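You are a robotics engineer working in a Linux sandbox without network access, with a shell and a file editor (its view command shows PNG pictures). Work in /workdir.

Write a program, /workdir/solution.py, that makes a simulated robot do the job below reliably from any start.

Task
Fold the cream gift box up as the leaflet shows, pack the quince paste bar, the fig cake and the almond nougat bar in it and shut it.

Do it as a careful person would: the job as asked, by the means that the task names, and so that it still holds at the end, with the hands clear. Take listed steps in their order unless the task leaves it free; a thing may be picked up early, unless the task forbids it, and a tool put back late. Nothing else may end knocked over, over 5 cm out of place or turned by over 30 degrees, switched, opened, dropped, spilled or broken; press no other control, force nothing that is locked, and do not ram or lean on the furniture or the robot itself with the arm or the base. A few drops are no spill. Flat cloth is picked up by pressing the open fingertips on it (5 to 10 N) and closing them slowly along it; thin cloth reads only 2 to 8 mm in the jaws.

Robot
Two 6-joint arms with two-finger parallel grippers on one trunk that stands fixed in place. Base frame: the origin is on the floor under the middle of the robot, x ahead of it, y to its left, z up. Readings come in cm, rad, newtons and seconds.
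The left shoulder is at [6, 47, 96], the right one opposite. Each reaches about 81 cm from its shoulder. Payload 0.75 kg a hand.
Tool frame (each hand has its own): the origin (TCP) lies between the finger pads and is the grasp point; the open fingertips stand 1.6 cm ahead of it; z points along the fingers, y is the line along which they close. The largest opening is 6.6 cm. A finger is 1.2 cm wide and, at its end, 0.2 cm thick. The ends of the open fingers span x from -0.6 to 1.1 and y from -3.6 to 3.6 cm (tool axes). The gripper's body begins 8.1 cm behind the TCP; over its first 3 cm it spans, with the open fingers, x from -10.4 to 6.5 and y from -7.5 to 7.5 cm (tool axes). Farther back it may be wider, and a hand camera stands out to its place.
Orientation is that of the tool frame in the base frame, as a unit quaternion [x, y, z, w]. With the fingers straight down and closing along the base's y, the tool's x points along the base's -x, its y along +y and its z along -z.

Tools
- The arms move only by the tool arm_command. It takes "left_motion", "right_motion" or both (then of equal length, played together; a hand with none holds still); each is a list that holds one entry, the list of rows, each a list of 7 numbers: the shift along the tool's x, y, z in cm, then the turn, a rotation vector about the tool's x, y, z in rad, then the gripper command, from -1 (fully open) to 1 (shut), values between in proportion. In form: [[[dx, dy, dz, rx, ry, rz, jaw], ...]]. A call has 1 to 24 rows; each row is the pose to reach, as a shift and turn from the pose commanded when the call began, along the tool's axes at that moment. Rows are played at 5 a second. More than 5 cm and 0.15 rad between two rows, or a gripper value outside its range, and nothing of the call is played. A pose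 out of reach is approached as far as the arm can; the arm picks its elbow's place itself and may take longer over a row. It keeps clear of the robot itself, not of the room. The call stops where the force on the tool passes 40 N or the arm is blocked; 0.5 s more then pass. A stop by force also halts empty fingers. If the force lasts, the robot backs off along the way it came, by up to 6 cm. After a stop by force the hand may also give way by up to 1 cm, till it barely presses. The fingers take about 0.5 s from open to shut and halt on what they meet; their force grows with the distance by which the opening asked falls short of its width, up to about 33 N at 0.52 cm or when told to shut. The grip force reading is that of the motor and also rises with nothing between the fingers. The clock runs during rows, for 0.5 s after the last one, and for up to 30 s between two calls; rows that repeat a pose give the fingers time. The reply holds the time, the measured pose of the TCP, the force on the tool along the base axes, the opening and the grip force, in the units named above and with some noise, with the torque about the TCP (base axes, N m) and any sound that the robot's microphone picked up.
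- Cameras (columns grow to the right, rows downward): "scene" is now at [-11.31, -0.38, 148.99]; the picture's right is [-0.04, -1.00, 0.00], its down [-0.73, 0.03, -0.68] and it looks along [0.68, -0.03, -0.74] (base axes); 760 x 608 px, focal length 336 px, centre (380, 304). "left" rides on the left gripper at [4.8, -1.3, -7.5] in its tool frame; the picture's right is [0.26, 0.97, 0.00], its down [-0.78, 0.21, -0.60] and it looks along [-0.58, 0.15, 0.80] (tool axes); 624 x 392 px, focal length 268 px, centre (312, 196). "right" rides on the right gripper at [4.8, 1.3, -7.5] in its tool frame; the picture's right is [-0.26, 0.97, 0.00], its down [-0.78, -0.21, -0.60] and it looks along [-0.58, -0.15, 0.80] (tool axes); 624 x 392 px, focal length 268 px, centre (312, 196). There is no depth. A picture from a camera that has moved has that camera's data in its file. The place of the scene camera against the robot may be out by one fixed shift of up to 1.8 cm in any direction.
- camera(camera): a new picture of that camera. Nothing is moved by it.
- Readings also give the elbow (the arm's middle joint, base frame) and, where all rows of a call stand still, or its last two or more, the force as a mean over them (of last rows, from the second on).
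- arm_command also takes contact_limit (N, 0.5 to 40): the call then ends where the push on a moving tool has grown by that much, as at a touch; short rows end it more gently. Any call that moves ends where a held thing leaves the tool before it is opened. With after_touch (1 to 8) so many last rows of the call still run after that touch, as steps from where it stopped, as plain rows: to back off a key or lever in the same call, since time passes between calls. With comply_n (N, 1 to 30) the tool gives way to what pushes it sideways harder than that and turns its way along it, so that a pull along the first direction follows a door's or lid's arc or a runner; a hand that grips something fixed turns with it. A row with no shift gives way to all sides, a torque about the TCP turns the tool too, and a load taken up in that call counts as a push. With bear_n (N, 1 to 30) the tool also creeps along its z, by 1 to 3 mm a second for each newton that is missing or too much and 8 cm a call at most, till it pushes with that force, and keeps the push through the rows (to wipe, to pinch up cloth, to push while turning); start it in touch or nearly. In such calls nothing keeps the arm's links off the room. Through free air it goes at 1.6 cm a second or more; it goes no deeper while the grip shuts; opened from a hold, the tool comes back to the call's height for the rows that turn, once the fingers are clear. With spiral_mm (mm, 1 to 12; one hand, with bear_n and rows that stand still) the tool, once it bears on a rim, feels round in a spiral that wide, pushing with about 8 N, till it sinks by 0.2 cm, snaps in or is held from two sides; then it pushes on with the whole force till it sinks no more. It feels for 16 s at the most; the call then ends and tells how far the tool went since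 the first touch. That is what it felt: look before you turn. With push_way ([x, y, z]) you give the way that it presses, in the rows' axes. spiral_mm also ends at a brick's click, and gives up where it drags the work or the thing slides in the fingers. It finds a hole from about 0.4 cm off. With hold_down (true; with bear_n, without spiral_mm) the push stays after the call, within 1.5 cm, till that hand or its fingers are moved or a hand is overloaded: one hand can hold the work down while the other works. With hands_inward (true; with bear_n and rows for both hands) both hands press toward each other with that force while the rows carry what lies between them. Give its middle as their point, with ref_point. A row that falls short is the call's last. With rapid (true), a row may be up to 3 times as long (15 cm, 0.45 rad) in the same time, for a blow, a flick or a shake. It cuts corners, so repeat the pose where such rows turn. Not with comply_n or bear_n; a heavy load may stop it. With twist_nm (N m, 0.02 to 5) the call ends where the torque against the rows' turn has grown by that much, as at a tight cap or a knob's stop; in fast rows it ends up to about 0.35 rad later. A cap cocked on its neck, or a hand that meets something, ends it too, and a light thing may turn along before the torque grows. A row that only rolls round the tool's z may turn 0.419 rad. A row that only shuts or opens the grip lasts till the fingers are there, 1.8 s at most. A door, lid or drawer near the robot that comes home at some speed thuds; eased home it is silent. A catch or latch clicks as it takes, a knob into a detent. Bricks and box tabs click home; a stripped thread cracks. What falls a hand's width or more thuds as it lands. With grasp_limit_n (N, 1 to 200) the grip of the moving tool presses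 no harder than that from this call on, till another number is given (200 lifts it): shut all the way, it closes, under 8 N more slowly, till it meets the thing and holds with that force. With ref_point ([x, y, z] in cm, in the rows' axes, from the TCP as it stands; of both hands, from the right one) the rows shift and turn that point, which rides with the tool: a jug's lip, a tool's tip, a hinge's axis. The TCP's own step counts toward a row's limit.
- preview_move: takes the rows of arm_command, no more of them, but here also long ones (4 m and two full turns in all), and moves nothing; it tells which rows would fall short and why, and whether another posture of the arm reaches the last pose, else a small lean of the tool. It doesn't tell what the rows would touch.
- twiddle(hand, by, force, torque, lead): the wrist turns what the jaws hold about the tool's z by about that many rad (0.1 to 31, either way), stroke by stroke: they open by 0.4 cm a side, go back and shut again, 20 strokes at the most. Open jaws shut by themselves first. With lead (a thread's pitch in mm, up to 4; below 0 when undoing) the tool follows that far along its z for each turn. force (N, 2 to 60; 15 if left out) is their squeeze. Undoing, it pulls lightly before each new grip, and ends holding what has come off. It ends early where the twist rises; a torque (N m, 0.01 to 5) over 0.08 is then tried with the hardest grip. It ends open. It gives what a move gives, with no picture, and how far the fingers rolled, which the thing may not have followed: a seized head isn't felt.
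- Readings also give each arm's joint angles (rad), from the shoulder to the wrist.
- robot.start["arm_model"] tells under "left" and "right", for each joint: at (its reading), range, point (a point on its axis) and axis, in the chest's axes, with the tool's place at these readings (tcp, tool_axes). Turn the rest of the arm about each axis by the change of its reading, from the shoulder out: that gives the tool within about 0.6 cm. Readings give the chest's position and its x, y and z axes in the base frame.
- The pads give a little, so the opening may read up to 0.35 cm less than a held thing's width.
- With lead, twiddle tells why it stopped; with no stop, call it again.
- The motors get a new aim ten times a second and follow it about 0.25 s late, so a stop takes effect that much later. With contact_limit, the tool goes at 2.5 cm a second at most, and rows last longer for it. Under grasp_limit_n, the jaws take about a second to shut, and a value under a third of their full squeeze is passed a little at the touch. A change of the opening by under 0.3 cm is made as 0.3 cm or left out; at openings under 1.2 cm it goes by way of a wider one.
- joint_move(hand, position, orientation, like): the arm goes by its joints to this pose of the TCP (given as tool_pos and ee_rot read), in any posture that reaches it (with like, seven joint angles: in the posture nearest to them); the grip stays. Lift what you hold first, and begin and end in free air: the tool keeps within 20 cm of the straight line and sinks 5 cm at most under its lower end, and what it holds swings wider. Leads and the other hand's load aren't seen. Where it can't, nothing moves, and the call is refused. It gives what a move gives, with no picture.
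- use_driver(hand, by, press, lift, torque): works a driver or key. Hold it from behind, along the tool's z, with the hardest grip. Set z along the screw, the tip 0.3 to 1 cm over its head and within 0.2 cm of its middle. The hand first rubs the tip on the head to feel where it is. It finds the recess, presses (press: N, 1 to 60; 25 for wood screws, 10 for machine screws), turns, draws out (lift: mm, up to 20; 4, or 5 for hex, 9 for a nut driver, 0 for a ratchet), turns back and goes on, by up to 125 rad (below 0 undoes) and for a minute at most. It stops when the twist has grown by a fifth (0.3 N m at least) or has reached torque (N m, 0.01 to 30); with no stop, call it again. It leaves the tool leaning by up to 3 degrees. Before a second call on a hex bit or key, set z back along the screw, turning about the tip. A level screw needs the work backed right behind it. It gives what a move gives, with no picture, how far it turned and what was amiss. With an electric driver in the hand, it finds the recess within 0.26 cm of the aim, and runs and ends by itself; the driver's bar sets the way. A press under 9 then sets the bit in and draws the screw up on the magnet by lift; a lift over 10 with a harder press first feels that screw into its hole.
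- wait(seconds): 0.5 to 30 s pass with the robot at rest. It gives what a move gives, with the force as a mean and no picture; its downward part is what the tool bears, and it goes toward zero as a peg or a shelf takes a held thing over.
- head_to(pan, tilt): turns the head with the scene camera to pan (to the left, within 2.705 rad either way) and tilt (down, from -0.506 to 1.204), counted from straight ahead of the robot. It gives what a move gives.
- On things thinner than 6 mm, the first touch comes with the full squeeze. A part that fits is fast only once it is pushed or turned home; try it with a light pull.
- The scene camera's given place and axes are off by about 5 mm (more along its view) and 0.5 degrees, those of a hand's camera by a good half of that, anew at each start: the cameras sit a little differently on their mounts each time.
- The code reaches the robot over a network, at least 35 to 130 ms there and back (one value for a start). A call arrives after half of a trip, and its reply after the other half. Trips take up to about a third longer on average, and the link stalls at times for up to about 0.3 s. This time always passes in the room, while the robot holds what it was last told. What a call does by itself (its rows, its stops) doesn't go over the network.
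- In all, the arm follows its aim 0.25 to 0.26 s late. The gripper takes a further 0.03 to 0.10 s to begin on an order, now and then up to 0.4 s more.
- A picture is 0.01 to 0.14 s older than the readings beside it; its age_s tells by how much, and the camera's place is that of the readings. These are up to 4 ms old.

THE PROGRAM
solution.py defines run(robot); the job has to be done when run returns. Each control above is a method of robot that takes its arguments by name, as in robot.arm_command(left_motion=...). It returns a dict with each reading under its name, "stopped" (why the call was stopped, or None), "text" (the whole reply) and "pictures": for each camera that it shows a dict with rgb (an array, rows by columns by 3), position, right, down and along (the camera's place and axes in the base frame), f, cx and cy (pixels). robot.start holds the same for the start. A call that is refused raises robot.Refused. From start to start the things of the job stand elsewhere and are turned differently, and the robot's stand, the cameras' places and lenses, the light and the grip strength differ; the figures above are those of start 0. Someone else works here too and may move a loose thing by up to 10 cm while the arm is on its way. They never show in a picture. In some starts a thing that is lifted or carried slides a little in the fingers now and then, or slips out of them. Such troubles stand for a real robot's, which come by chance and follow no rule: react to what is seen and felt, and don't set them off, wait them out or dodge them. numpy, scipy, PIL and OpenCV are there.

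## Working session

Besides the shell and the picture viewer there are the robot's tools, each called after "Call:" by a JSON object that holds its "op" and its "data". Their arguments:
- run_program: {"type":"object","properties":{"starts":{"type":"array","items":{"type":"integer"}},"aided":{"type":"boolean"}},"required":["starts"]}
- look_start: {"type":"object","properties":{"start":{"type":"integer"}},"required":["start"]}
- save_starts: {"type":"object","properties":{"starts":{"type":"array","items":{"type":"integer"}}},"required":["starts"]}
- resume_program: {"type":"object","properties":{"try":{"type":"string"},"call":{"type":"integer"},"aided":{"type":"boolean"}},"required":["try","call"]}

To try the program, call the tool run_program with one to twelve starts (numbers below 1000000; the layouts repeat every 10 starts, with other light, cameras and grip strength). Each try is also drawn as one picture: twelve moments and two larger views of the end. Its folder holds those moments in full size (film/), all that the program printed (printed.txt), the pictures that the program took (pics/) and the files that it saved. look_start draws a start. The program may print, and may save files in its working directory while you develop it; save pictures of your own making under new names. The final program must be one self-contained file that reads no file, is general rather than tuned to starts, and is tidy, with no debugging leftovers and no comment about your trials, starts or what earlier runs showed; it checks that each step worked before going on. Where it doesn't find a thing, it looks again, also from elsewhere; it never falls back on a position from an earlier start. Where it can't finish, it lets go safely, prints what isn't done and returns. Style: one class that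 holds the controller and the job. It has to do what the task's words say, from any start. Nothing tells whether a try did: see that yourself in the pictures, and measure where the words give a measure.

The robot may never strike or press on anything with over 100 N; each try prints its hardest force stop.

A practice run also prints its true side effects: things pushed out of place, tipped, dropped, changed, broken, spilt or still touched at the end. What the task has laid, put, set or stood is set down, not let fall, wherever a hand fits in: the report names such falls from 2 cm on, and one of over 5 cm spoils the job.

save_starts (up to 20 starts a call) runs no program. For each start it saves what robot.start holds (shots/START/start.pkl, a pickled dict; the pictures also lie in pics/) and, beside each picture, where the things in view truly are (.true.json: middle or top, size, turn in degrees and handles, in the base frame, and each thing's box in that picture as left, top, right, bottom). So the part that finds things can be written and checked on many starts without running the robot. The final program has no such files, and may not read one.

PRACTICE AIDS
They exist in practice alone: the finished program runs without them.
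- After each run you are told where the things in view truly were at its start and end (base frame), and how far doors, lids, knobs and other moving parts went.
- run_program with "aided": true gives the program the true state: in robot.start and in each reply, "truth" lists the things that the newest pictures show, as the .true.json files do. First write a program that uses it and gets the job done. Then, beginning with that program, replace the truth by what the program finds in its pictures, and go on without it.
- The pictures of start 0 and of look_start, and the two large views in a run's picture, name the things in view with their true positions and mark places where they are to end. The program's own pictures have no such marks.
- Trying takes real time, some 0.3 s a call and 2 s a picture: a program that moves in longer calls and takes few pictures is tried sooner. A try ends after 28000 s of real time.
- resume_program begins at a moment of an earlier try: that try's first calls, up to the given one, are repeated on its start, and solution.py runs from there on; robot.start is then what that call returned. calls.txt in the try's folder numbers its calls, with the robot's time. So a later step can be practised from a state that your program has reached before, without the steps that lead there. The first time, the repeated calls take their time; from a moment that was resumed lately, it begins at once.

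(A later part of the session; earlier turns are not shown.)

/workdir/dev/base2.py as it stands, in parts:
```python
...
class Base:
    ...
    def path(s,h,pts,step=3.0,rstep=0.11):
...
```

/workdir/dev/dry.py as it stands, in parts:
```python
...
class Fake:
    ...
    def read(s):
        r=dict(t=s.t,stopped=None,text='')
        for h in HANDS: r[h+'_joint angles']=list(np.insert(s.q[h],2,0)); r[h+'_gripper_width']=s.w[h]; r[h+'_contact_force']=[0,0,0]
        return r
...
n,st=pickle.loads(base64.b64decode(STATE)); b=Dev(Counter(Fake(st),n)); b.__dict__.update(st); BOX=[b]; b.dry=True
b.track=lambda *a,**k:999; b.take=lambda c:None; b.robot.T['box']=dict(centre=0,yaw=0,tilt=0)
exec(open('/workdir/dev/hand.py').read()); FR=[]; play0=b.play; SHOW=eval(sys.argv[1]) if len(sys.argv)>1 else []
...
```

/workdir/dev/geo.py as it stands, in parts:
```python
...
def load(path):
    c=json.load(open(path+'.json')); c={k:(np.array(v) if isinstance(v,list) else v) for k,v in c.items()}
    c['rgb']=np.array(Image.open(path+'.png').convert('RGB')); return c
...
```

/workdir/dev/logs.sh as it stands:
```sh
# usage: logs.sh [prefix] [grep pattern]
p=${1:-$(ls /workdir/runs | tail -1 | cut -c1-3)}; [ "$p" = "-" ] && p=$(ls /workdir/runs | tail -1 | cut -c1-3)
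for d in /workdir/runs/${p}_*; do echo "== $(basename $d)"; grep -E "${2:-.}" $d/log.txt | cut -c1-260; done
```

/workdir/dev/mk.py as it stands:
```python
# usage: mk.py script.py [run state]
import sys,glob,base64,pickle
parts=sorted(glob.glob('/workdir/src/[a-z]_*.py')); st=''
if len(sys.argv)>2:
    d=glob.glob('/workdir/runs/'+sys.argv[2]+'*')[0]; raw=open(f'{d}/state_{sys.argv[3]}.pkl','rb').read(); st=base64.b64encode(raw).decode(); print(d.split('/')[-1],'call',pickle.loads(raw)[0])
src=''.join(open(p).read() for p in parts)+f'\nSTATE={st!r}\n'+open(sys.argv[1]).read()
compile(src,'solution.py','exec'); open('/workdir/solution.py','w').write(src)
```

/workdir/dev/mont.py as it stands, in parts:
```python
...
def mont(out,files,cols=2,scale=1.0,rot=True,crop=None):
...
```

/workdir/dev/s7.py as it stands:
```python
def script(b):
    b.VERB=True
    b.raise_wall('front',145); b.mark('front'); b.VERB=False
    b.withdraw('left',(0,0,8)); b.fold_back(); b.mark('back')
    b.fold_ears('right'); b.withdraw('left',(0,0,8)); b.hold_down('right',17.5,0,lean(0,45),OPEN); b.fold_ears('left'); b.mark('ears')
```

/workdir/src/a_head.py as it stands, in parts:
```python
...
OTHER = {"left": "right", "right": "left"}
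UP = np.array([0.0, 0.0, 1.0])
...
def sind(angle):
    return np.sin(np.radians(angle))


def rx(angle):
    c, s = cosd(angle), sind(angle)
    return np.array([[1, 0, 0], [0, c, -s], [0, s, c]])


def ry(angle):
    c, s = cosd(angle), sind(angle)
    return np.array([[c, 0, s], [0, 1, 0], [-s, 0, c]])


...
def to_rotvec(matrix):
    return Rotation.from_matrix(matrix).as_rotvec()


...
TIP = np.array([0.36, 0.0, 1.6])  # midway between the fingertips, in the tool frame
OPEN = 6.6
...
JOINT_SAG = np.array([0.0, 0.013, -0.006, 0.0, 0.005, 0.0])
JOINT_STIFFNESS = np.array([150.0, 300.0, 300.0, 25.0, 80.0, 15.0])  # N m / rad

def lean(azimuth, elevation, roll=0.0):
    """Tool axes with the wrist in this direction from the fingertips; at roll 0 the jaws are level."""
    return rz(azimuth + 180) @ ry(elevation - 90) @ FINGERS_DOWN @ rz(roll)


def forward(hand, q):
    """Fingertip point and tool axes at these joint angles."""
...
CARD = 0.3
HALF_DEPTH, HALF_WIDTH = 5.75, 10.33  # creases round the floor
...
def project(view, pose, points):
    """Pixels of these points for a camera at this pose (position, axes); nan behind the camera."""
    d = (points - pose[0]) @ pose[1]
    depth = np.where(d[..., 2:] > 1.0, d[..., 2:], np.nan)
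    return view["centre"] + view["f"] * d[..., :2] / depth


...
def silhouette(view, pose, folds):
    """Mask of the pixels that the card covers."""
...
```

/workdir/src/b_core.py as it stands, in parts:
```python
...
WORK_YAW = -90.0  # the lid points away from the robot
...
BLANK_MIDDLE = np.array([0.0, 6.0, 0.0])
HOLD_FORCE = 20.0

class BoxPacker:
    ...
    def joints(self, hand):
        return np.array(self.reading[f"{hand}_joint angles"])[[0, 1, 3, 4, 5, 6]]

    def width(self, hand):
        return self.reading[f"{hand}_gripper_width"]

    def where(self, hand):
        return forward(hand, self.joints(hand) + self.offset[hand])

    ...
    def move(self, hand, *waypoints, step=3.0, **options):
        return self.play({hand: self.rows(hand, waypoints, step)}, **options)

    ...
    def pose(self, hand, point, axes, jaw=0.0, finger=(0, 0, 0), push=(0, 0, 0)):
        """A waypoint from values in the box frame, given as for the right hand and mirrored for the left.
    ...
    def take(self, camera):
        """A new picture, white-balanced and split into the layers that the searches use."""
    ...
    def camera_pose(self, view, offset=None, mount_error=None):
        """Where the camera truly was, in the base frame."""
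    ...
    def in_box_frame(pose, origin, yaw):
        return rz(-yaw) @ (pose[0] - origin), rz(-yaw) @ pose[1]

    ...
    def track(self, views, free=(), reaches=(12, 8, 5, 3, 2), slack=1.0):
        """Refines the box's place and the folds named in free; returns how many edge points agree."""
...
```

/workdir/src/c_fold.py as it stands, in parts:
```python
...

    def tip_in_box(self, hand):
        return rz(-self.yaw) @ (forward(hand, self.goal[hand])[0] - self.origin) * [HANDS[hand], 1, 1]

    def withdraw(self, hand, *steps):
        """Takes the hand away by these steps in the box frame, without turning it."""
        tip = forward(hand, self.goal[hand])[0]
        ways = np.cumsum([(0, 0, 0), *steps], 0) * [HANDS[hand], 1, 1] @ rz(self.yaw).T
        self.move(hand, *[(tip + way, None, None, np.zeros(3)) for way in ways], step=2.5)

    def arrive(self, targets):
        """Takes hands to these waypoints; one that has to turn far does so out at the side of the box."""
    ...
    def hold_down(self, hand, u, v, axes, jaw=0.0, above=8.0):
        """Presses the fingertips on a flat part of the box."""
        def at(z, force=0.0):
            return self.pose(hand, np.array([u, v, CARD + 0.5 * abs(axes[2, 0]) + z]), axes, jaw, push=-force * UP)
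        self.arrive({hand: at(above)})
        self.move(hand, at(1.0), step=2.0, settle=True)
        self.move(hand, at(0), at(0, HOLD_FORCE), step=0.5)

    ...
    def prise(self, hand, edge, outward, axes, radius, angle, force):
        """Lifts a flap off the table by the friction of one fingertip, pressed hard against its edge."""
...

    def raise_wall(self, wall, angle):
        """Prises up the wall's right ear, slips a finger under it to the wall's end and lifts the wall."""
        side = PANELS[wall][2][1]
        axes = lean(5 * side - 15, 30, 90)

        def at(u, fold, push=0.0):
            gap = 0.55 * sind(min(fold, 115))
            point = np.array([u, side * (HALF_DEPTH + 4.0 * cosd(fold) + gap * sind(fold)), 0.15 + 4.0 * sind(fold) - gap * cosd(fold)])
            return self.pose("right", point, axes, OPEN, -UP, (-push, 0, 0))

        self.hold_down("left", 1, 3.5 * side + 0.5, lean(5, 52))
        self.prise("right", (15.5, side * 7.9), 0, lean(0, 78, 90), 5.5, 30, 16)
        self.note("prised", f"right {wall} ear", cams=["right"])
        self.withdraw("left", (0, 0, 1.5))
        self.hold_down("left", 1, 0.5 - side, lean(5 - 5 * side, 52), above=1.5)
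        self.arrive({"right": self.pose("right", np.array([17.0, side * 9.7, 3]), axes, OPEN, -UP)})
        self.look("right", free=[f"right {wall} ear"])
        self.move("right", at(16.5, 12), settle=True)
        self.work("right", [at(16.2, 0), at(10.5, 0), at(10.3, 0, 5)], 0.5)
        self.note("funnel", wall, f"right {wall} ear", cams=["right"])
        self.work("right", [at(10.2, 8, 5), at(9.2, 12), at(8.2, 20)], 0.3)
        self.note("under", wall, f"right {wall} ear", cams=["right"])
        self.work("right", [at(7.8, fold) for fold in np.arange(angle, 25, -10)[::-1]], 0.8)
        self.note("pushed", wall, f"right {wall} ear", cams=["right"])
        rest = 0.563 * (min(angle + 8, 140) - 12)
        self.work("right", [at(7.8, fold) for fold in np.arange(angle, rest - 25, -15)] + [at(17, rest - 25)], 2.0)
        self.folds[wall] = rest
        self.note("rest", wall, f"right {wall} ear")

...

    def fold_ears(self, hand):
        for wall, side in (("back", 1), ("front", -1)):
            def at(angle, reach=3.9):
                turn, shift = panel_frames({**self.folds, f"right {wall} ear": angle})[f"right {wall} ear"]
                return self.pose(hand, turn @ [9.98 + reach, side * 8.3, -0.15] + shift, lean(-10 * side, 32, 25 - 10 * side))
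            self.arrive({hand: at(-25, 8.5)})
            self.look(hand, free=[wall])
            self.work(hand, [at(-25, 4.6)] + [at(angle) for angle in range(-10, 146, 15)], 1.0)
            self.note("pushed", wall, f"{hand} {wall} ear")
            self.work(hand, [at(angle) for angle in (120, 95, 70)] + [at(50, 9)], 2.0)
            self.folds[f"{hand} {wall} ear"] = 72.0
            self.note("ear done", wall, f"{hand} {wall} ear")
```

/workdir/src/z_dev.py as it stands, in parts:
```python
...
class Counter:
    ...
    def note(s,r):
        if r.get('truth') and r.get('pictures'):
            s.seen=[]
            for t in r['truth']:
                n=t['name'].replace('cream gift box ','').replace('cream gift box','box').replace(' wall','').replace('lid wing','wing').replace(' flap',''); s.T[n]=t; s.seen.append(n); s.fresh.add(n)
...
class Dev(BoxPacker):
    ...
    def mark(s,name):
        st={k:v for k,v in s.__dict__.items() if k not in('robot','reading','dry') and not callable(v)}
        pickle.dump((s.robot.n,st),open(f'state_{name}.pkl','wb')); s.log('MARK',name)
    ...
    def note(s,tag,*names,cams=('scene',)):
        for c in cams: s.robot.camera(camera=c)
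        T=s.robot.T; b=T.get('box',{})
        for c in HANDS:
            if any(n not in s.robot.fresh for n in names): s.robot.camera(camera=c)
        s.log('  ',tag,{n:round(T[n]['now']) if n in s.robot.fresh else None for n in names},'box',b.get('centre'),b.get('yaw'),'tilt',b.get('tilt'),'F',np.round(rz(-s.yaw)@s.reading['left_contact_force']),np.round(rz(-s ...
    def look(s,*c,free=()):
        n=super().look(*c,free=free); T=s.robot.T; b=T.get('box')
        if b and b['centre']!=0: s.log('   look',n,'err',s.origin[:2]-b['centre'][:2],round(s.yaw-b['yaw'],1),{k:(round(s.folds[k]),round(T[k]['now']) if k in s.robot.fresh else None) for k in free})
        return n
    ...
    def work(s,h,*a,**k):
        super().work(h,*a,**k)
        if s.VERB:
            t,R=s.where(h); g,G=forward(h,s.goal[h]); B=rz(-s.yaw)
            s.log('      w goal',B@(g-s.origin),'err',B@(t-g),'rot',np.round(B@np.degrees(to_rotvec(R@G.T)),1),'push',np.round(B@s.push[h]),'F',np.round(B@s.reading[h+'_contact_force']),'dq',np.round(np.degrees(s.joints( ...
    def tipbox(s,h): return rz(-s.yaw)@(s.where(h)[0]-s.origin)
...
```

View /workdir/runs/025_start7/film.png

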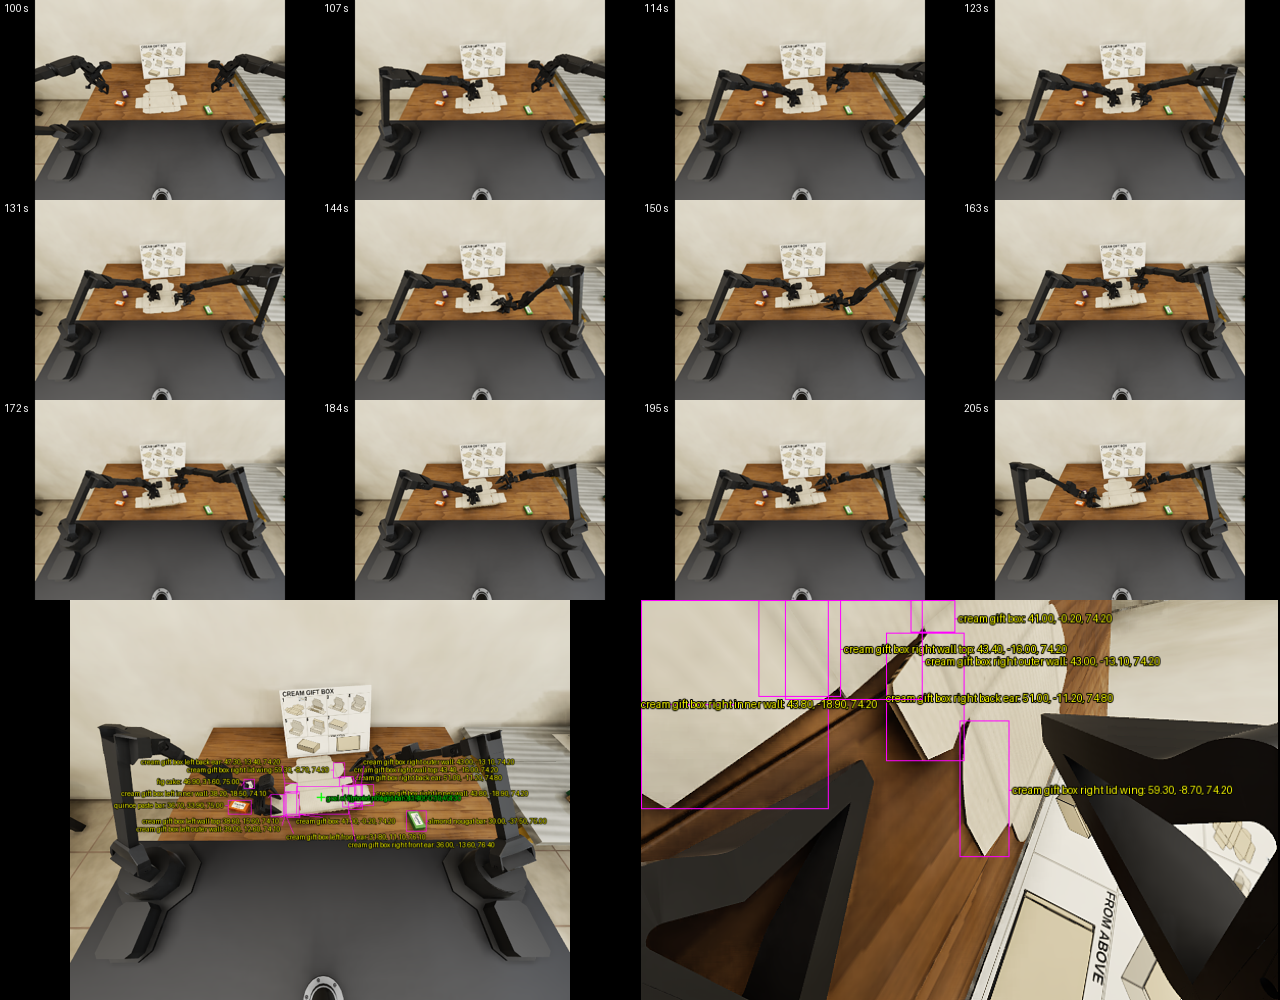

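```bash
cd /workdir && python3 - <<'E'
import re
p='src/c_fold.py'; s=open(p).read()
a=s.index('    def raise_wall('); b=s.index('    def fold_ears(')
new='''    def raise_front(self):
        """Prises up the right front ear, slips a finger under it to the front wall and lifts that."""
        axes = lean(-20, 30, 90)

        def at(u, fold, inward=0.0, force=0.0):
            normal = rx(-fold) @ UP
            point = [u, -HALF_DEPTH, 0.15] + rx(-fold) @ [0, -4.2, -0.55 * sind(fold)]
            return self.pose("right", point, axes, OPEN, -UP, force * normal - [inward, 0, 0])

        self.hold_down("left", 1, -3.0, lean(5, 52))
        self.prise("right", (15.5, -7.9), 0, lean(0, 78, 90), 5.5, 30, 16)
        self.note("prised", "right front ear", cams=["right"])
        self.withdraw("left", (0, 0, 1.5))
        self.hold_down("left", 1, 1.5, lean(10, 52), above=1.5)
        self.arrive({"right": self.pose("right", np.array([17.0, -9.7, 3]), axes, OPEN, -UP)})
        self.look("right", free=["right front ear"])
        self.move("right", at(16.5, 12), settle=True)
        self.work("right", [at(16.2, 0), at(10.5, 0), at(10.3, 0, 5)], 0.5)
        self.work("right", [at(10.0, 8, 7, 6), at(9.2, 14, 7, 7), at(8.5, 22, 6, 7)], 0.3)
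        self.note("under", "front", "right front ear", cams=["right"])
        self.work("right", [at(8.0, fold, 2, 7) for fold in range(30, 101, 10)], 0.8)
        self.note("pushed", "front", "right front ear", cams=["right"])
        self.work("right", [at(8.0, 70), at(8.0, 40), at(8.0, 25), at(17, 25)], 2.0)
        self.folds.update({"front": 50.0, "right front ear": 12.0})
        self.withdraw("left", (0, 0, 9), (14, 0, 2))
        self.withdraw("right", (4, 0, 8))

    def on_front(self, hand, fold, jaw, radius=2.0, lift=0.0, force=0.0):
        """The waypoint with the jaws astride the front wall, in its plane."""
        point = [5.0, -HALF_DEPTH, CARD / 2 + lift] + rx(-fold) @ [0, -radius, 0]
        return self.pose(hand, point, rx(90 - fold) @ ry(12) @ lean(-90, 90, -90), jaw, push=-force * UP)

    def pinch_front(self, hand):
        fold = max(self.folds["front"], 54.0)
        self.arrive({hand: self.on_front(hand, fold, 3.8, 9.0)})
        self.move(hand, self.on_front(hand, fold, 3.8), step=1.5)
        self.move(hand, self.on_front(hand, fold, 0.0), hold=3)
        self.note("pinched %.2f" % self.width(hand), "front")

    def fold_front(self):
        self.raise_front()
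        self.locate(free=["front"])
        self.pinch_front("right")
        self.move("right", *[self.on_front("right", fold, 0.0, force=4) for fold in range(60, 141, 10)], hold=1)
        self.note("turned", "front")
        self.move("right", *[self.on_front("right", fold, 0.0) for fold in range(130, 69, -10)])
        self.folds["front"] = 72.0
        self.note("rest", "front")

    def fold_back(self):
        """Lifts the box by its front wall to get a finger under the lid, then swings the back wall up by the lid."""
        hinge = np.array([0, HALF_DEPTH, CARD / 2])

        def rod(fold, u=9.5, elevation=22, force=0.0):
            return self.pose("left", hinge + rx(fold) @ [u, 12.0, -0.7], lean(-8, elevation, 20), push=force * rx(fold) @ UP)
        self.origin, self.yaw = np.array([37.0, 0.0, self.origin[2]]), WORK_YAW
        self.move("right", self.on_front("right", 70, 0.0), step=1.0)
        self.move("right", self.on_front("right", 56, 0.0))
        self.note("tilted", "front", "back")
        self.arrive({"left": rod(20, 18)})
        self.move("left", rod(20), step=2.0)
        self.move("right", self.on_front("right", 62, 0.0), self.on_front("right", 62, 3.8), hold=1)
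        self.move("right", self.on_front("right", 62, 3.8, 9.0))
        self.note("rests on rod", "front", "back")
        self.hold_down("right", 1, -0.5, lean(-10, 55))
        self.note("held", "front", "back", "left wing")
        self.work("left", [rod(fold, force=3) for fold in range(30, 91, 10)], 1.5)
        self.note("pushed", "back", "lid", "left wing")
        self.work("left", [rod(fold) for fold in range(80, 39, -10)], 2.5)
        self.folds["back"] = 44.0
        self.withdraw("right", (0, 0, 8))
        self.hold_down("right", 14.0, 0, lean(0, 45), OPEN)
        self.work("left", [rod(fold, force=3) for fold in range(50, 141, 10)], 1.5)
        self.note("pushed", "back", "lid", "left wing")
        self.work("left", [rod(fold) for fold in range(130, 59, -10)] + [rod(60, 18)], 2.5)
        self.folds["back"] = 72.0
        self.note("back done", "back", "lid", "left wing")

'''
s=s[:a]+new+s[b:]
a=s.index('    def tip_in_box('); b=s.index('    def withdraw(')
s=s[:a]+'''    def locate(self, *cameras, free=()):
        """Like look, for a box that may have been pushed some way from where it was."""
        views = [self.take(camera) for camera in ("scene", *cameras)]
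        view, camera, margin, best = views[0], self.camera_pose(views[0]), 45, None
        for turn in range(-24, 25, 3):
            mask = silhouette(view, self.in_box_frame(camera, self.origin, self.yaw + turn), self.folds)
            grown = cv2.dilate(mask, np.ones((7, 7), np.uint8))
            x, y, w, h = cv2.boundingRect(grown)
            shape = np.float32(grown)[y:y + h, x:x + w] - 2 * mask[y:y + h, x:x + w]
            wood = np.pad(view["wood"], margin)[y:y + h + 2 * margin, x:x + w + 2 * margin]
            _, score, _, corner = cv2.minMaxLoc(cv2.matchTemplate(wood, shape, cv2.TM_CCORR))
            if best is None or score > best[0]:
                best = (score, turn, np.array(corner) - margin)
        pixel = project(view, camera, self.origin) + best[2]
        ray = camera[1] @ [*(pixel - view["centre"]) / view["f"], 1.0]
        self.origin, self.yaw = camera[0] + ray * (self.origin[2] - camera[0][2]) / ray[2], self.yaw + best[1]
        return self.track(views, free, reaches=(5, 4, 3, 2))

'''+s[b:]
open(p,'w').write(s)
p='src/z_dev.py'; s=open(p).read()
s=s.replace('''    def look(s,*c,free=()):
        n=super().look(*c,free=free); T=s.robot.T; b=T.get('box')
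''','''    def look(s,*c,free=()): return s.lookrep(super().look(*c,free=free),free)
    def locate(s,*c,free=()): return s.lookrep(super().locate(*c,free=free),free)
    def lookrep(s,n,free):
        T=s.robot.T; b=T.get('box')
''')
open(p,'w').write(s)
s=open('dev/dry.py').read()
s=s.replace("b.take=lambda c:None;","b.take=lambda c:None; b.locate=lambda *a,**k:999;")
open('dev/dry.py','w').write(s)
open('dev/s7.py','w').write('''def script(b):
    b.VERB=True
    b.fold_front(); b.mark('front'); b.VERB=False
    b.fold_back(); b.mark('back')
    b.fold_ears('left'); b.withdraw('right',(0,0,8)); b.hold_down('left',14,0,lean(0,45),OPEN); b.fold_ears('right'); b.mark('ears')
''')
E
python3 dev/mk.py dev/s7.py 016 ready && python3 dev/dry.py
```

```text
016_start7 call 47
#56 raise_front/prise 3 R.f-|right front ear:0.6@2
#57 raise_front/prise 12 R.f-|right front ear:-0.1@7
#71 fold_front/raise_front 15 R.f-|right front ear:-0.3@5 R.f-|front:-0.0@14
#72 fold_front/raise_front 8 R.f-|front:0.1@1 R.f-|right front ear:0.2@1
#86 fold_front/pinch_front 5 R.rail|platform:-0.8@1
#87 fold_front/pinch_front 1 R.rail|platform:-0.6@0 R.f+|front:-0.5@0 R.f-|front:-0.0@0Traceback (most recent call last):
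  File "/workdir/dev/dry.py", line 38, in <module>
    try: script(b)
         ~~~~~~^^^
  File "<string>", line 936, in script
  File "<string>", line 820, in fold_front
  File "<string>", line 414, in move
  File "<string>", line 367, in rows
  File "<string>", line 112, in inverse
OutOfReach: a joint of the right arm is at its limit: [ 1.19  0.63  1.72 -0.91]
```

```bash
cd /workdir && python3 - <<'E'
p='src/c_fold.py'; s=open(p).read()
a=s.index('    def on_front('); b=s.index('        self.hold_down("right", 1, -0.5')
new='''    def on_front(self, hand, fold, jaw, radius=2.3, lift=0.0, force=0.0):
        """The waypoint with the jaws astride the front wall, in its plane."""
        point = [5.0, -HALF_DEPTH, CARD / 2 + lift] + rx(-fold) @ [0, -radius, 0]
        return self.pose(hand, point, rx(90 - fold) @ ry(20) @ lean(-90, 90, -90), jaw, push=-force * UP)

    def pinch_front(self, hand):
        self.arrive({hand: self.on_front(hand, 74, 6.0, 9.0)})
        self.move(hand, self.on_front(hand, 74, 6.0), step=1.5)
        self.move(hand, self.on_front(hand, 74, 0.0), hold=3)
        self.note("pinched %.2f" % self.width(hand), "front")

    def release_front(self, hand):
        self.move(hand, self.on_front(hand, 74, 0.0), step=1.5)
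        self.move(hand, self.on_front(hand, 74, 4.0), self.on_front(hand, 74, 4.0), self.on_front(hand, 74, 4.0, 9.0))

    def fold_front(self):
        self.raise_front()
        self.locate(free=["front"])
        self.pinch_front("right")
        self.origin, self.yaw = np.array([37.0, 0.0, self.origin[2]]), WORK_YAW
        self.move("right", self.on_front("right", 74, 0.0), step=1.0)
        self.move("right", *[self.on_front("right", fold, 0.0, force=4) for fold in range(78, 139, 10)], hold=1)
        self.note("turned", "front")
        self.move("right", *[self.on_front("right", fold, 0.0) for fold in range(124, 73, -10)])
        self.folds["front"] = 72.0
        self.note("rest", "front")

    def fold_back(self):
        """Lifts the box by its front wall to get a finger under the lid, then swings the back wall up by the lid."""
        hinge = np.array([0, HALF_DEPTH, CARD / 2])

        def rod(fold, u=9.5, elevation=22, force=0.0):
            return self.pose("left", hinge + rx(fold) @ [u, 12.0, -0.7], lean(-8, elevation, 20), push=force * rx(fold) @ UP)
        self.move("right", self.on_front("right", 72, 0.0, lift=7.0), step=1.5)
        self.note("lifted", "front", "back")
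        self.arrive({"left": rod(20, 18)})
        self.move("left", rod(20), step=2.0)
        self.release_front("right")
        self.note("rests on rod", "front", "back")
'''
s=s[:a]+new+s[b:]
open(p,'w').write(s)
E
python3 dev/mk.py dev/s7.py 016 ready && python3 dev/dry.py "[87,89,96,99]"
```

```text
016_start7 call 47
#56 raise_front/prise 3 R.f-|right front ear:0.6@2
#57 raise_front/prise 12 R.f-|right front ear:-0.1@7
#71 fold_front/raise_front 15 R.f-|right front ear:-0.3@5 R.f-|front:-0.0@14
#72 fold_front/raise_front 8 R.f-|front:0.1@1 R.f-|right front ear:0.2@1
#86 fold_front/pinch_front 5 R.f+|front:0.7@3
#87 fold_front/pinch_front 1 R.f+|front:0.5@0 R.f-|front:0.6@0
#91 fold_front 3 R.f+|front:0.5@2 R.f-|front:0.6@2
#92 fold_front 13 R.f+|front:0.7@1
#96 fold_front 13 R.f+|front:0.5@12 R.f-|front:0.6@12
#100 fold_back 5 R.f+|front:0.3@1 R.f-|front:0.7@1
#106 fold_back/release_front 5 R.f+|front:-0.4@3 R.f-|front:-0.1@4
#128 fold_back/hold_down 4 R.f+|right outer:0.8@3 R.f-|right outer:0.8@3
#129 fold_back/hold_down 6 R.f+|right outer:-0.0@1 R.f-|right outer:-0.0@1 R.f-|right top:0.6@1 R.f+|right top:0.6@1 R.f+|right front ear:0.7@1
#130 fold_back 20 L.f+|left wing:0.0@1 L.f-|left wing:0.2@1 L.f+|lid:0.3@1 L.f-|lid:0.3@1
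#140 fold_ears 26 L.f-|left back ear:-0.5@5 L.f+|left back ear:-0.3@7
#150 fold_ears 26 L.f+|left front ear:-0.5@5 L.f-|left front ear:-0.4@7
#158 withdraw 8 R.f+|right outer:-0.0@1 R.f-|right outer:-0.0@1 R.f+|right top:0.6@1 R.f-|right top:0.6@1 R.f+|right front ear:0.7@1
#161 hold_down 6 L.f-|left outer:0.1@1 L.f+|left outer:0.1@1 L.f+|left top:0.6@1 L.f-|left top:0.6@1
#164 fold_ears 26 R.f+|right back ear:-0.5@5 R.f-|right back ear:-0.3@7
#174 fold_ears 26 R.f-|right front ear:-0.5@7 R.f+|right front ear:-0.5@9
dry ok, calls 134 time 157
```

Call:
{"op": "resume_program", "data": {"try": "016_start7", "call": 47, "aided": true}}

```text
start 7: the program ran to its end; ended at 146 s after 29 calls; force stops 1, the hardest at 40 N; side effects: gift is still touched; gift right front ear is still touched; picture: runs/026_start7/film.png
truly, at the start (base frame, cm): cream gift box middle [37.3, -10.1, 74.1], turned -60.0 degrees; quince paste bar middle [36.7, 33.9, 75.0], turned -105.0 degrees; cream gift box inside top [37.6, -9.9, 74.3], turned -60.0 degrees; fig cake middle [46.9, 31.6, 75.0], turned 27.0 degrees; almond nougat bar middle [30.0, -37.5, 75.0], turned -171.0 degrees; cream gift box left inner wall middle [27.8, 6.3, 74.1], turned to 0.0 degrees (shut 90.0, open 0.0); cream gift box left wall top middle [29.3, 3.8, 74.1], turned to 0.0 degrees (shut 90.0, open 0.0); cream gift box left back ear middle [38.2, 4.9, 74.1], turned to 0.0 degrees (shut 90.0, open 0.0); cream gift box front wall middle [30.1, -14.3, 74.1], turned to 0.0 degrees (shut 90.0, open 0.0); cream gift box left outer wall middle [30.8, 1.2, 74.1], turned to -0.0 degrees (shut 90.0, open 0.0); cream gift box right front ear middle [36.4, -25.0, 74.1], turned to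 -0.0 degrees (shut 90.0, open 0.0); cream gift box left lid wing middle [46.2, 8.0, 74.1], turned to 0.0 degrees (shut 90.0, open 0.0); cream gift box right outer wall middle [43.8, -21.3, 74.1], turned to -0.0 degrees (shut 90.0, open 0.0); cream gift box left front ear middle [23.9, -3.4, 74.1], turned to -0.0 degrees (shut 90.0, open 0.0); cream gift box right wall top middle [45.3, -23.9, 74.1], turned to 0.0 degrees (shut 90.0, open 0.0); cream gift box back wall middle [44.6, -5.8, 74.1], turned to -0.0 degrees (shut 90.0, open 0.0)
truly, at the end (base frame, cm): cream gift box middle [41.3, 0.7, 74.2], turned -85.0 degrees; quince paste bar middle [36.7, 33.9, 75.0], turned -105.0 degrees; cream gift box inside top [41.7, 0.8, 74.3], turned -85.0 degrees; fig cake middle [46.9, 31.6, 75.0], turned 27.0 degrees; almond nougat bar middle [30.0, -37.5, 75.0], turned -171.0 degrees; cream gift box right front ear middle [36.1, -12.2, 76.7], turned to 13.5 degrees (shut 90.0, open 0.0); cream gift box front wall middle [34.4, 0.1, 76.5], turned to 62.5 degrees (shut 90.0, open 0.0); cream gift box back wall middle [49.7, 1.5, 74.2], turned to 0.2 degrees (shut 90.0, open 0.0); cream gift box right outer wall middle [42.6, -12.2, 74.2], turned to 0.0 degrees (shut 90.0, open 0.0); cream gift box left outer wall middle [40.1, 13.7, 74.2], turned to 0.0 degrees (shut 90.0, open 0.0); cream gift box right wall top middle [42.8, -15.2, 74.2], turned to 0.3 degrees (shut 90.0, open 0.0); cream gift box left front ear middle [33.3, 12.5, 76.4], turned to 0.0 degrees (shut 90.0, open 0.0); cream gift box right inner wall middle [43.1, -18.1, 74.2], turned to 0.0 degrees (shut 90.0, open 0.0); cream gift box left back ear middle [48.4, 14.0, 74.2], turned to 0.1 degrees (shut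 90.0, open 0.0); cream gift box left wall top middle [39.8, 16.7, 74.2], turned to -0.0 degrees (shut 90.0, open 0.0); cream gift box right back ear middle [50.7, -10.9, 74.2], turned to 0.0 degrees (shut 90.0, open 0.0)
truly, parts that move: cream gift box left inner wall turns from 90 (shut) to 0 (open) degrees: 0 at the start, 0 to 0 on the way, 0 at the end; cream gift box left wall top turns from 90 (shut) to 0 (open) degrees: 0 at the start, 0 to 0 on the way, -0 at the end; cream gift box left back ear turns from 90 (shut) to 0 (open) degrees: 0 at the start, 0 to 0.1 on the way, 0.1 at the end; cream gift box front wall turns from 90 (shut) to 0 (open) degrees: 0 at the start, 0 to 62.6 on the way, 62.5 at the end; cream gift box left outer wall turns from 90 (shut) to 0 (open) degrees: -0 at the start, -0 to -0 on the way, 0 at the end; cream gift box right front ear turns from 90 (shut) to 0 (open) degrees: -0 at the start, -0 to 29.8 on the way, 13.5 at the end; cream gift box left lid wing turns from 90 (shut) to 0 (open) degrees: 0 at the start, 0 to 0 on the way, -0 at the end; cream gift box right outer wall turns from 90 (shut) to 0 (open) degrees: -0 at the start, -0 to -0 on the way, 0 at the end
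FAILED  in work
    super().work(h,*a,**k)
    ~~~~~~~~~~~~^^^^^^^^^^
  File "solution.py", line 756, in work
    raise Failure(f"the {hand} hand was stopped")
<run_path>.Failure: the right hand was stopped
```

```bash
cd /workdir && sh dev/logs.sh
```

```text
== 026_start7
#57 115s    look 392 err [-0.28 -0.39] -0.4 {}
#59 120s       w goal [12.27 -7.9   0.73] err [-0.15  0.16 -0.01] rot [-0.8  0.8 -2.3] push [-16.   0.  -4.] F [18. -6. 10.] dq [-0.4  0.2 -0.2  1.7 -0.1  0.6]
#60 123s       w goal [11.54 -7.9   3.48] err [-0.06  0.2  -0.12] rot [-0.7  1.2 -2.4] push [-14.  -0.  -8.] F [10. -1. -2.] dq [-0.6  0.2  0.3  2.  -0.8  0.2]
#61 125s       w goal [13.77 -7.9   3.48] err [0.01 0.03 0.05] rot [0.1 0.1 0. ] push [0. 0. 0.] F [-7.  5. -5.] dq [-0.  -0.1  0.1  0.  -0.1 -0.1]
#62 125s    prised {'right front ear': 10} box [39.2, -0.4, 74.1] -86.0 tilt 0 F [-1. -1. 24.] [-7.  5. -5.]
#71 136s    look 408 err [-0.2  -0.33] -0.0 {'right front ear': (7, 10)}
#73 141s       w goal [ 8.75 -9.39  3.01] err [ 0.19  0.31 -0.1 ] rot [ 0.2 -0.2 -0.1] push [-5. -0.  0.] F [ 8. -3.  4.] dq [-0.5  0.2 -0.2 -0.3 -0.1 -0.2]
#74 143s       w goal [ 6.95 -9.16  4.39] err [ 0.96  0.41 -0.65] rot [-1.  -0.5 -1.4] push [-6.  3.  6.] F [ 13.  -5. -19.] dq [-1.4  0.7  0.5 -0.1  0.3  0.3]
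#75 143s    under {'front': 15, 'right front ear': 28} box [39.6, -0.2, 74.2] -88.0 tilt 0 F [-8. -1. 27.] [ 13.  -5. -19.]
   #76 TEXT ['stopped in row 8 (left hand): the force on the tool passed its limit at 40 N (the readings are from after the stop); the commanded pose is now the measured one']
#76 146s Traceback (most recent call last):
  File "solution.py", line 932, in run
    try: script(b)
         ~~~~~~^^^
  File "solution.py", line 938, in script
    b.fold_front(); b.mark('front'); b.VERB=False
    ~~~~~~~~~~~~^^
  File "solution.py", line 820, in fold_front
    self.raise_front()
    ~~~~~~~~~~~~~~~~^^
  File "solution.py", line 797, in raise_front
    self.work("right", [at(8.0, fold, 2, 7) for fold in range(30, 101, 10)], 0.8)
    ~~~~~~~~~^^^^^^^^^^^^^^^^^^^^^^^^^^^^^^^^^^^^^^^^^^^^^^^^^^^^^^^^^^^^^^^^^^^^
  File "solution.py", line 917, in work
    super().work(h,*a,**k)
    ~~~~~~~~~~~~^^^^^^^^^^
  File "solution.py", line 756, in work
    raise Failure(f"the {hand} hand was stopped")
<run_path>.Failure: the right hand was stopped
```

```bash
cd /workdir && cat > dev/dat.py <<'E'
import sys,glob,pickle
exec(open('/workdir/src/a_head.py').read()); np.set_printoptions(precision=2,suppress=True,linewidth=200)
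d=sorted(glob.glob('/workdir/runs/*'))[-1] if sys.argv[1]=='-' else glob.glob('/workdir/runs/'+sys.argv[1]+'*')[0]
D=pickle.load(open(d+'/data.pkl','rb'))
for h,aim,q,F,T,push in eval('D['+sys.argv[2]+']'):
    print(h[0],'tip',forward(h,q)[0],'aim-tip',forward(h,aim+JOINT_SAG)[0]-forward(h,q)[0],'dq',np.degrees(aim+JOINT_SAG-q),'F',F,'T',T,'push',push)
E
python3 dev/dat.py - -12:; python3 dev/mont.py 2>/dev/null; ls runs/026_start7/pics runs/026_start7/film; cat dev/mont.py
```

```text
l tip [40.55  0.42 75.59] aim-tip [ 0.12  0.05 -0.55] dq [-0.08  0.75 -0.36  0.1  -0.24 -0.03] F [-5.2, 5.0, 3.7] T [0.03, -0.01, -0.08] push [0. 0. 0.]
l tip [40.63  0.44 74.51] aim-tip [-1.15  1.88 -3.71] dq [-0.4   2.9   1.48 -0.92 -0.23 -1.05] F [-3.8, 4.0, 23.4] T [-0.11, 0.07, 0.1] push [  0.   0. -20.]
r tip [ 38.24 -22.16  87.92] aim-tip [ 0.07 -0.02  0.66] dq [ 0.16 -0.97 -0.02 -0.57  0.2   0.19] F [0.3, 0.8, -5.4] T [0.12, -0.1, -0.05] push [0. 0. 0.]
r tip [ 36.23 -22.55  86.79] aim-tip [-0.29 -0.12 -0.58] dq [-0.12  0.81  0.34  0.17  0.15 -0.22] F [1.2, 0.9, 3.7] T [-0.18, -0.05, -0.07] push [0. 0. 0.]
r tip [ 28.98 -16.44  78.76] aim-tip [-0.48 -0.18 -0.53] dq [ 0.12  0.83  0.38  0.11  0.31 -0.15] F [2.4, 1.3, 3.1] T [-0.21, 0.07, 0.04] push [0. 0. 0.]
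r tip [ 28.85 -15.93  76.66] aim-tip [-0.02  0.1  -0.31] dq [ 0.15  0.8  -0.32  0.3   0.34 -0.3 ] F [-1.6, -2.7, 6.1] T [-0.19, 0.04, 0.03] push [0. 0. 0.]
r tip [28.43 -9.93 75.82] aim-tip [-0.67  0.62 -0.1 ] dq [ 1.16  0.48 -0.42 -0.02  0.34  0.41] F [-2.2, -8.3, 3.5] T [0.02, -0.09, 0.0] push [-0.35  4.99  0.  ]
l tip [40.7   0.5  74.45] aim-tip [-1.41  1.29 -3.37] dq [ 0.13  2.8   1.07 -0.6  -0.07 -0.26] F [-2.1, 5.3, 24.0] T [0.16, 0.11, -0.13] push [  0.24  -3.49 -20.  ]
r tip [28.74 -8.9  76.64] aim-tip [0.32 2.23 2.72] dq [ 1.73 -2.21 -1.66  1.04  0.9  -0.03] F [-3.9, -12.9, -18.9] T [-0.15, 0.07, 0.1] push [2.2  6.17 6.49]
l tip [41.05  0.74 74.45] aim-tip [-2.23  0.8  -3.39] dq [ 0.96  2.82  1.12 -0.37  0.26 -0.58] F [-1.9, 8.0, 27.4] T [0.13, 0.13, -0.2] push [ -1.54  -4.32 -20.  ]
r tip [32.64 -8.11 79.17] aim-tip [0. 0. 0.] dq [0. 0. 0. 0. 0. 0.] F [0.9, 0.4, -1.5] T [0.15, 0.0, 0.11] push [0. 0. 0.]
l tip [41.56  1.1  74.48] aim-tip [0. 0. 0.] dq [0. 0. 0. 0. 0. 0.] F [2.0, 0.0, -0.3] T [0.05, 0.1, -0.05] push [0. 0. 0.]
runs/026_start7/film:
00_100s.png
01_100s.png
02_107s.png
03_107s.png
04_114s.png
05_115s.png
06_123s.png
07_131s.png
08_136s.png
09_136s.png
10_146s.png
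11_146s.png

runs/026_start7/pics:
065_scene.json
065_scene.png
076_scene.json
076_scene.png
077_right.json
077_right.png
083_right.json
083_right.png
092_scene.json
092_scene.png
093_right.json
093_right.png
097_right.json
097_right.png
import sys,glob
from PIL import Image, ImageDraw
# usage: mont.py out cols scale files...
def mont(out,files,cols=2,scale=1.0,rot=True,crop=None):
    ims=[]
    for f in files:
        im=Image.open(f).convert('RGB')
        if rot and ('left' in f or 'right' in f): im=im.rotate(180)
        if crop and ('scene' in f or 'film' in f): im=im.crop(crop)
        ims.append((f,im))
    W=int(624*scale); H=int(392*scale)
    M=Image.new('RGB',(W*cols,H*((len(ims)+cols-1)//cols)))
    for i,(f,im) in enumerate(ims):
        k=min(W/im.width,H/im.height); im=im.resize((int(im.width*k),int(im.height*k)),Image.LANCZOS)
        ImageDraw.Draw(im).text((3,3),f.split('/')[-1],fill=(255,0,0))
        M.paste(im,((i%cols)*W,(i//cols)*H))
    M.save(out)
if __name__=='__main__':
    mont(sys.argv[1],sys.argv[4:],int(sys.argv[2]),float(sys.argv[3]))
```

```bash
cd /workdir && python3 - <<'E'
import sys; sys.path.insert(0,'dev')
from mont import mont
from PIL import Image
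im=Image.open('runs/026_start7/film.png'); print(im.size); im.crop((640,600,1280,1000)).save('v/c.png')
mont('v/b.png',['runs/026_start7/pics/093_right.png','runs/026_start7/pics/097_right.png','runs/026_start7/film/11_146s.png','v/c.png'],2,1.0,crop=(300,240,500,365))
E
tail -5 runs/026_start7/calls.txt | cut -c1-300
```

```text
(1280, 1000)
72 137.5 s arm_command
73 141.1 s arm_command
74 143.4 s arm_command
75 143.5 s camera
76 146.0 s arm_command
```

View /workdir/v/b.png

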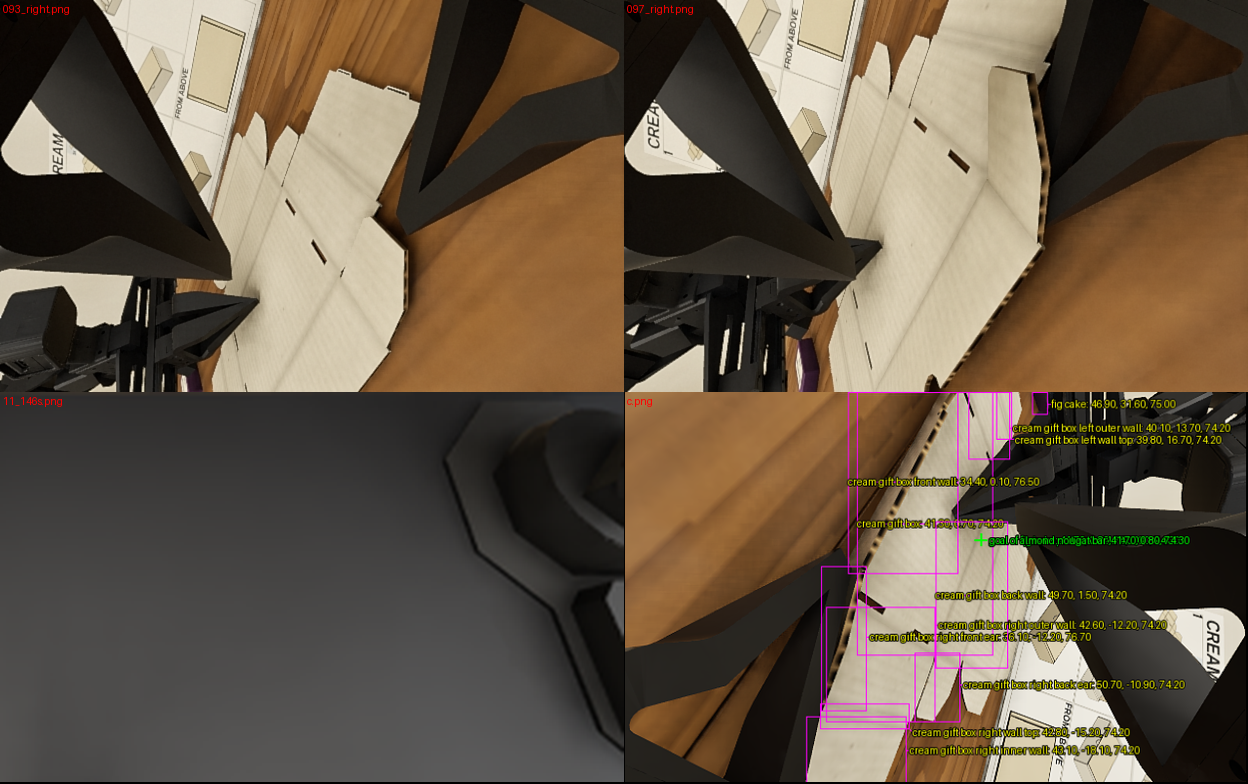

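```bash
cd /workdir && cat > dev/stiff.py <<'E'
import sys,glob,pickle
exec(open('/workdir/src/a_head.py').read()); np.set_printoptions(precision=3,suppress=True,linewidth=200)
X=[];Y=[]
for f in sorted(glob.glob('/workdir/runs/*/data.pkl')):
    for h,aim,q,F,T,push in pickle.load(open(f,'rb')):
        if abs(aim+JOINT_SAG-q).max()<1e-6: continue
        t,R=forward(h,q); c=t-R@TIP; J=[]
        for e in np.eye(6):
            t2,R2=forward(h,q+1e-5*e); J.append(np.r_[(t2-R2@TIP-c)/1e-3,to_rotvec(R2@R.T)/1e-5])
        X.append(aim+JOINT_SAG-q); Y.append(-np.array(J)@np.r_[F,T])
X=np.array(X);Y=np.array(Y); print(len(X))
for j in range(6):
    A=np.c_[X[:,j],np.ones(len(X))]; k=np.linalg.lstsq(A,Y[:,j],rcond=None)[0]; print(j,k,'res',np.std(A@k-Y[:,j]),'range',Y[:,j].min().round(2),Y[:,j].max().round(2))
E
python3 dev/stiff.py
```

```text
Traceback (most recent call last):
  File "/workdir/dev/stiff.py", line 5, in <module>
    for h,aim,q,F,T,push in pickle.load(open(f,'rb')):
        ^^^^^^^^^^^^^^^^
ValueError: not enough values to unpack (expected 6, got 4)
```

```bash
cd /workdir && sed -i "s#sorted(glob.glob('/workdir/runs/\*/data.pkl'))#[f for f in sorted(glob.glob('/workdir/runs/*/data.pkl')) if len(pickle.load(open(f,'rb'))[0])==6]#" dev/stiff.py && python3 dev/stiff.py
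```

```text
Traceback (most recent call last):
  File "/workdir/dev/stiff.py", line 4, in <module>
    for f in [f for f in sorted(glob.glob('/workdir/runs/*/data.pkl')) if len(pickle.load(open(f,'rb'))[0])==6]:
                                                                              ~~~~~~~~~~~~~~~~~~~~~~~~~^^^
KeyError: 0
```

```bash
cd /workdir && sed -i "s#^for f in .*#for f in sorted(glob.glob('/workdir/runs/02[3-9]*/data.pkl')+glob.glob('/workdir/runs/0[3-9]*/data.pkl')):#" dev/stiff.py && python3 dev/stiff.py
```

```text
94
0 [70.242 -0.042] res 0.6348799850819862 range -2.94 6.82
1 [226.321  -0.203] res 2.101976215128456 range -10.41 13.99
2 [239.118  -0.173] res 1.131248920106203 range -9.03 7.71
3 [49.196 -0.053] res 0.4254169813818161 range -1.73 2.15
4 [125.052  -0.14 ] res 1.133051735788315 range -3.6 5.56
5 [2.747 0.001] res 0.08284997678512178 range -0.24 0.4
```

```bash
cd /workdir && cat >> dev/stiff.py <<'E'
im=np.full((500,1200,3),255,np.uint8)
for j in range(6):
    x0,y0=200+400*(j%3),125+250*(j//3); sx=180/abs(X[:,j]).max(); sy=110/abs(Y[:,j]).max()
    cv2.line(im,(x0-190,y0),(x0+190,y0),(0,0,0)); cv2.line(im,(x0,y0-115),(x0,y0+115),(0,0,0)); cv2.putText(im,'%d %.3f %.1f'%(j,abs(X[:,j]).max(),abs(Y[:,j]).max()),(x0-190,y0-100),0,0.5,(0,0,0))
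    for a,b in zip(X[:,j],Y[:,j]): cv2.circle(im,(int(x0+a*sx),int(y0-b*sy)),2,(200,0,0),-1)
cv2.imwrite('/workdir/v/b.png',im)
E
python3 dev/stiff.py >/dev/null
```

```text
(no output)
```

View /workdir/v/b.png

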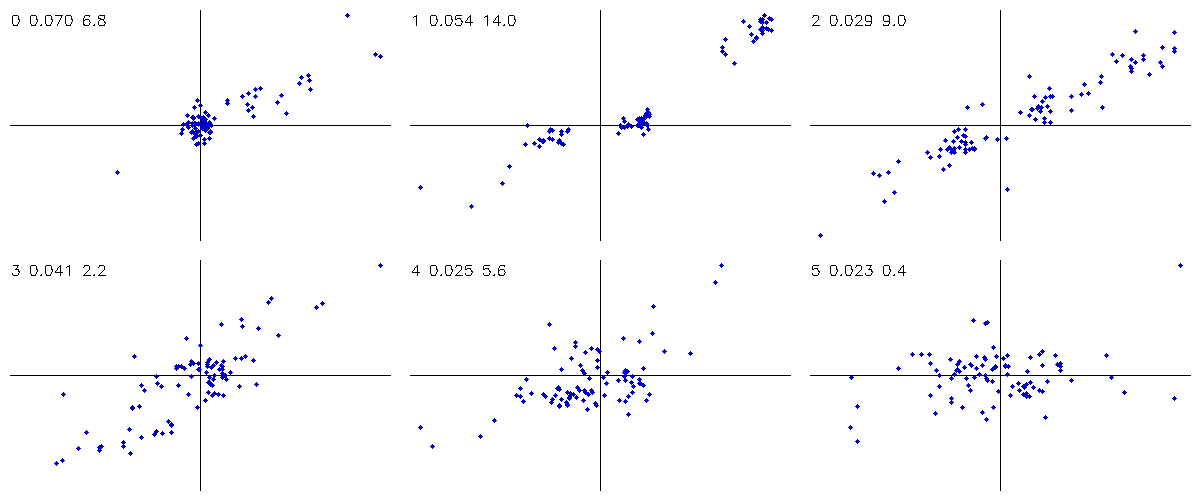

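```bash
cd /workdir && python3 - <<'E'
p='src/a_head.py'; s=open(p).read()
s=s.replace("[150.0, 300.0, 300.0, 25.0, 80.0, 15.0]","[85.0, 280.0, 270.0, 45.0, 100.0, 15.0]"); open(p,'w').write(s)
p='src/b_core.py'; s=open(p).read()
s=s.replace("HOLD_FORCE = 20.0","HOLD_FORCE = 17.0"); open(p,'w').write(s)
p='src/c_fold.py'; s=open(p).read()
a=s.index('        def at(u, fold, inward'); b=s.index('        self.folds.update({"front": 50.0')
s=s[:a]+'''        def at(u, fold, radius=4.6, inward=0.0, force=0.0):
            point = [u, -HALF_DEPTH, 0.15] + rx(-fold) @ [0, -radius, -0.55 * sind(fold)]
            return self.pose("right", point, axes, OPEN, -UP, force * rx(-fold) @ UP - [inward, 0, 0])

        self.hold_down("left", -3.0, -4.9, lean(22, 50))
        self.prise("right", (15.5, -7.9), 0, lean(0, 78, 90), 5.5, 30, 14)
        self.note("prised", "right front ear", cams=["right"])
        self.arrive({"right": self.pose("right", np.array([17.0, -9.7, 3]), axes, OPEN, -UP)})
        self.look("right", free=["right front ear"])
        self.move("right", at(16.5, 12, 4.2), settle=True)
        self.work("right", [at(16.2, 0, 4.2), at(10.5, 0), at(10.3, 0, inward=4)], 0.5)
        self.work("right", [at(10.0, 8, inward=7, force=8), at(9.2, 14, inward=7, force=9), at(8.5, 22, inward=6, force=9)], 0.3)
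        self.note("under", "front", "right front ear", cams=["right"])
        self.work("right", [at(8.2, fold, inward=2, force=9) for fold in range(30, 61, 10)], 0.8)
        self.note("60", "front", "right front ear", cams=["right"])
        self.work("right", [at(8.2, fold, inward=2, force=9) for fold in range(70, 91, 10)], 0.8)
        self.note("pushed", "front", "right front ear", cams=["right"])
        self.work("right", [at(8.2, 65), at(8.2, 35), at(8.2, 20), at(17, 20)], 2.0)
'''+s[b:]
s=s.replace('self.folds.update({"front": 50.0','self.folds.update({"front": 42.0').replace('self.withdraw("left", (0, 0, 9), (14, 0, 2))','self.withdraw("left", (2, 2, 9), (18, 0, 2))')
s=s.replace('''        self.locate(free=["front"])
''','''        self.mark("raised")
        self.locate(free=["front"])
''')
open(p,'w').write(s)
p='src/z_dev.py'; s=open(p).read()
s=s.replace("'dq',np.round(np.degrees(s.joints(h)+s.offset[h]-s.goal[h]),1))","'holder err',B@(s.where(OTHER[h])[0]-forward(OTHER[h],s.goal[OTHER[h]])[0]),np.round(B@s.reading[OTHER[h]+'_contact_force']))")
open(p,'w').write(s)
E
python3 dev/mk.py dev/s7.py 016 ready && python3 dev/dry.py | head -12
```

```text
016_start7 call 47
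#52 raise_front/hold_down 6 L.f-|front:0.6@1 L.f+|front:0.6@1
#56 raise_front/prise 3 R.f-|right front ear:0.6@2
#57 raise_front/prise 12 R.f-|right front ear:-0.1@7
#58 raise_front/prise 14 L.d405|R.rail:1.6@13
#59 raise_front/prise 6 L.d405|R.rail:1.6@1
#67 fold_front/raise_front 15 R.f-|right front ear:-0.3@7 R.f-|front:-0.0@14
#68 fold_front/raise_front 11 R.f-|front:0.0@1 R.f-|right front ear:0.0@1
#81 raise_front/withdraw 16 L.f-|front:0.6@1 L.f+|front:0.6@1
#86 fold_front/pinch_front 5 R.f+|front:0.0@3
#87 fold_front/pinch_front 1 R.f+|front:0.7@0 R.f-|front:0.8@0
#91 fold_front 3 R.f+|front:0.7@2 R.f-|front:0.8@2
#96 fold_front 13 R.f+|front:0.7@12 R.f-|front:0.8@12
```

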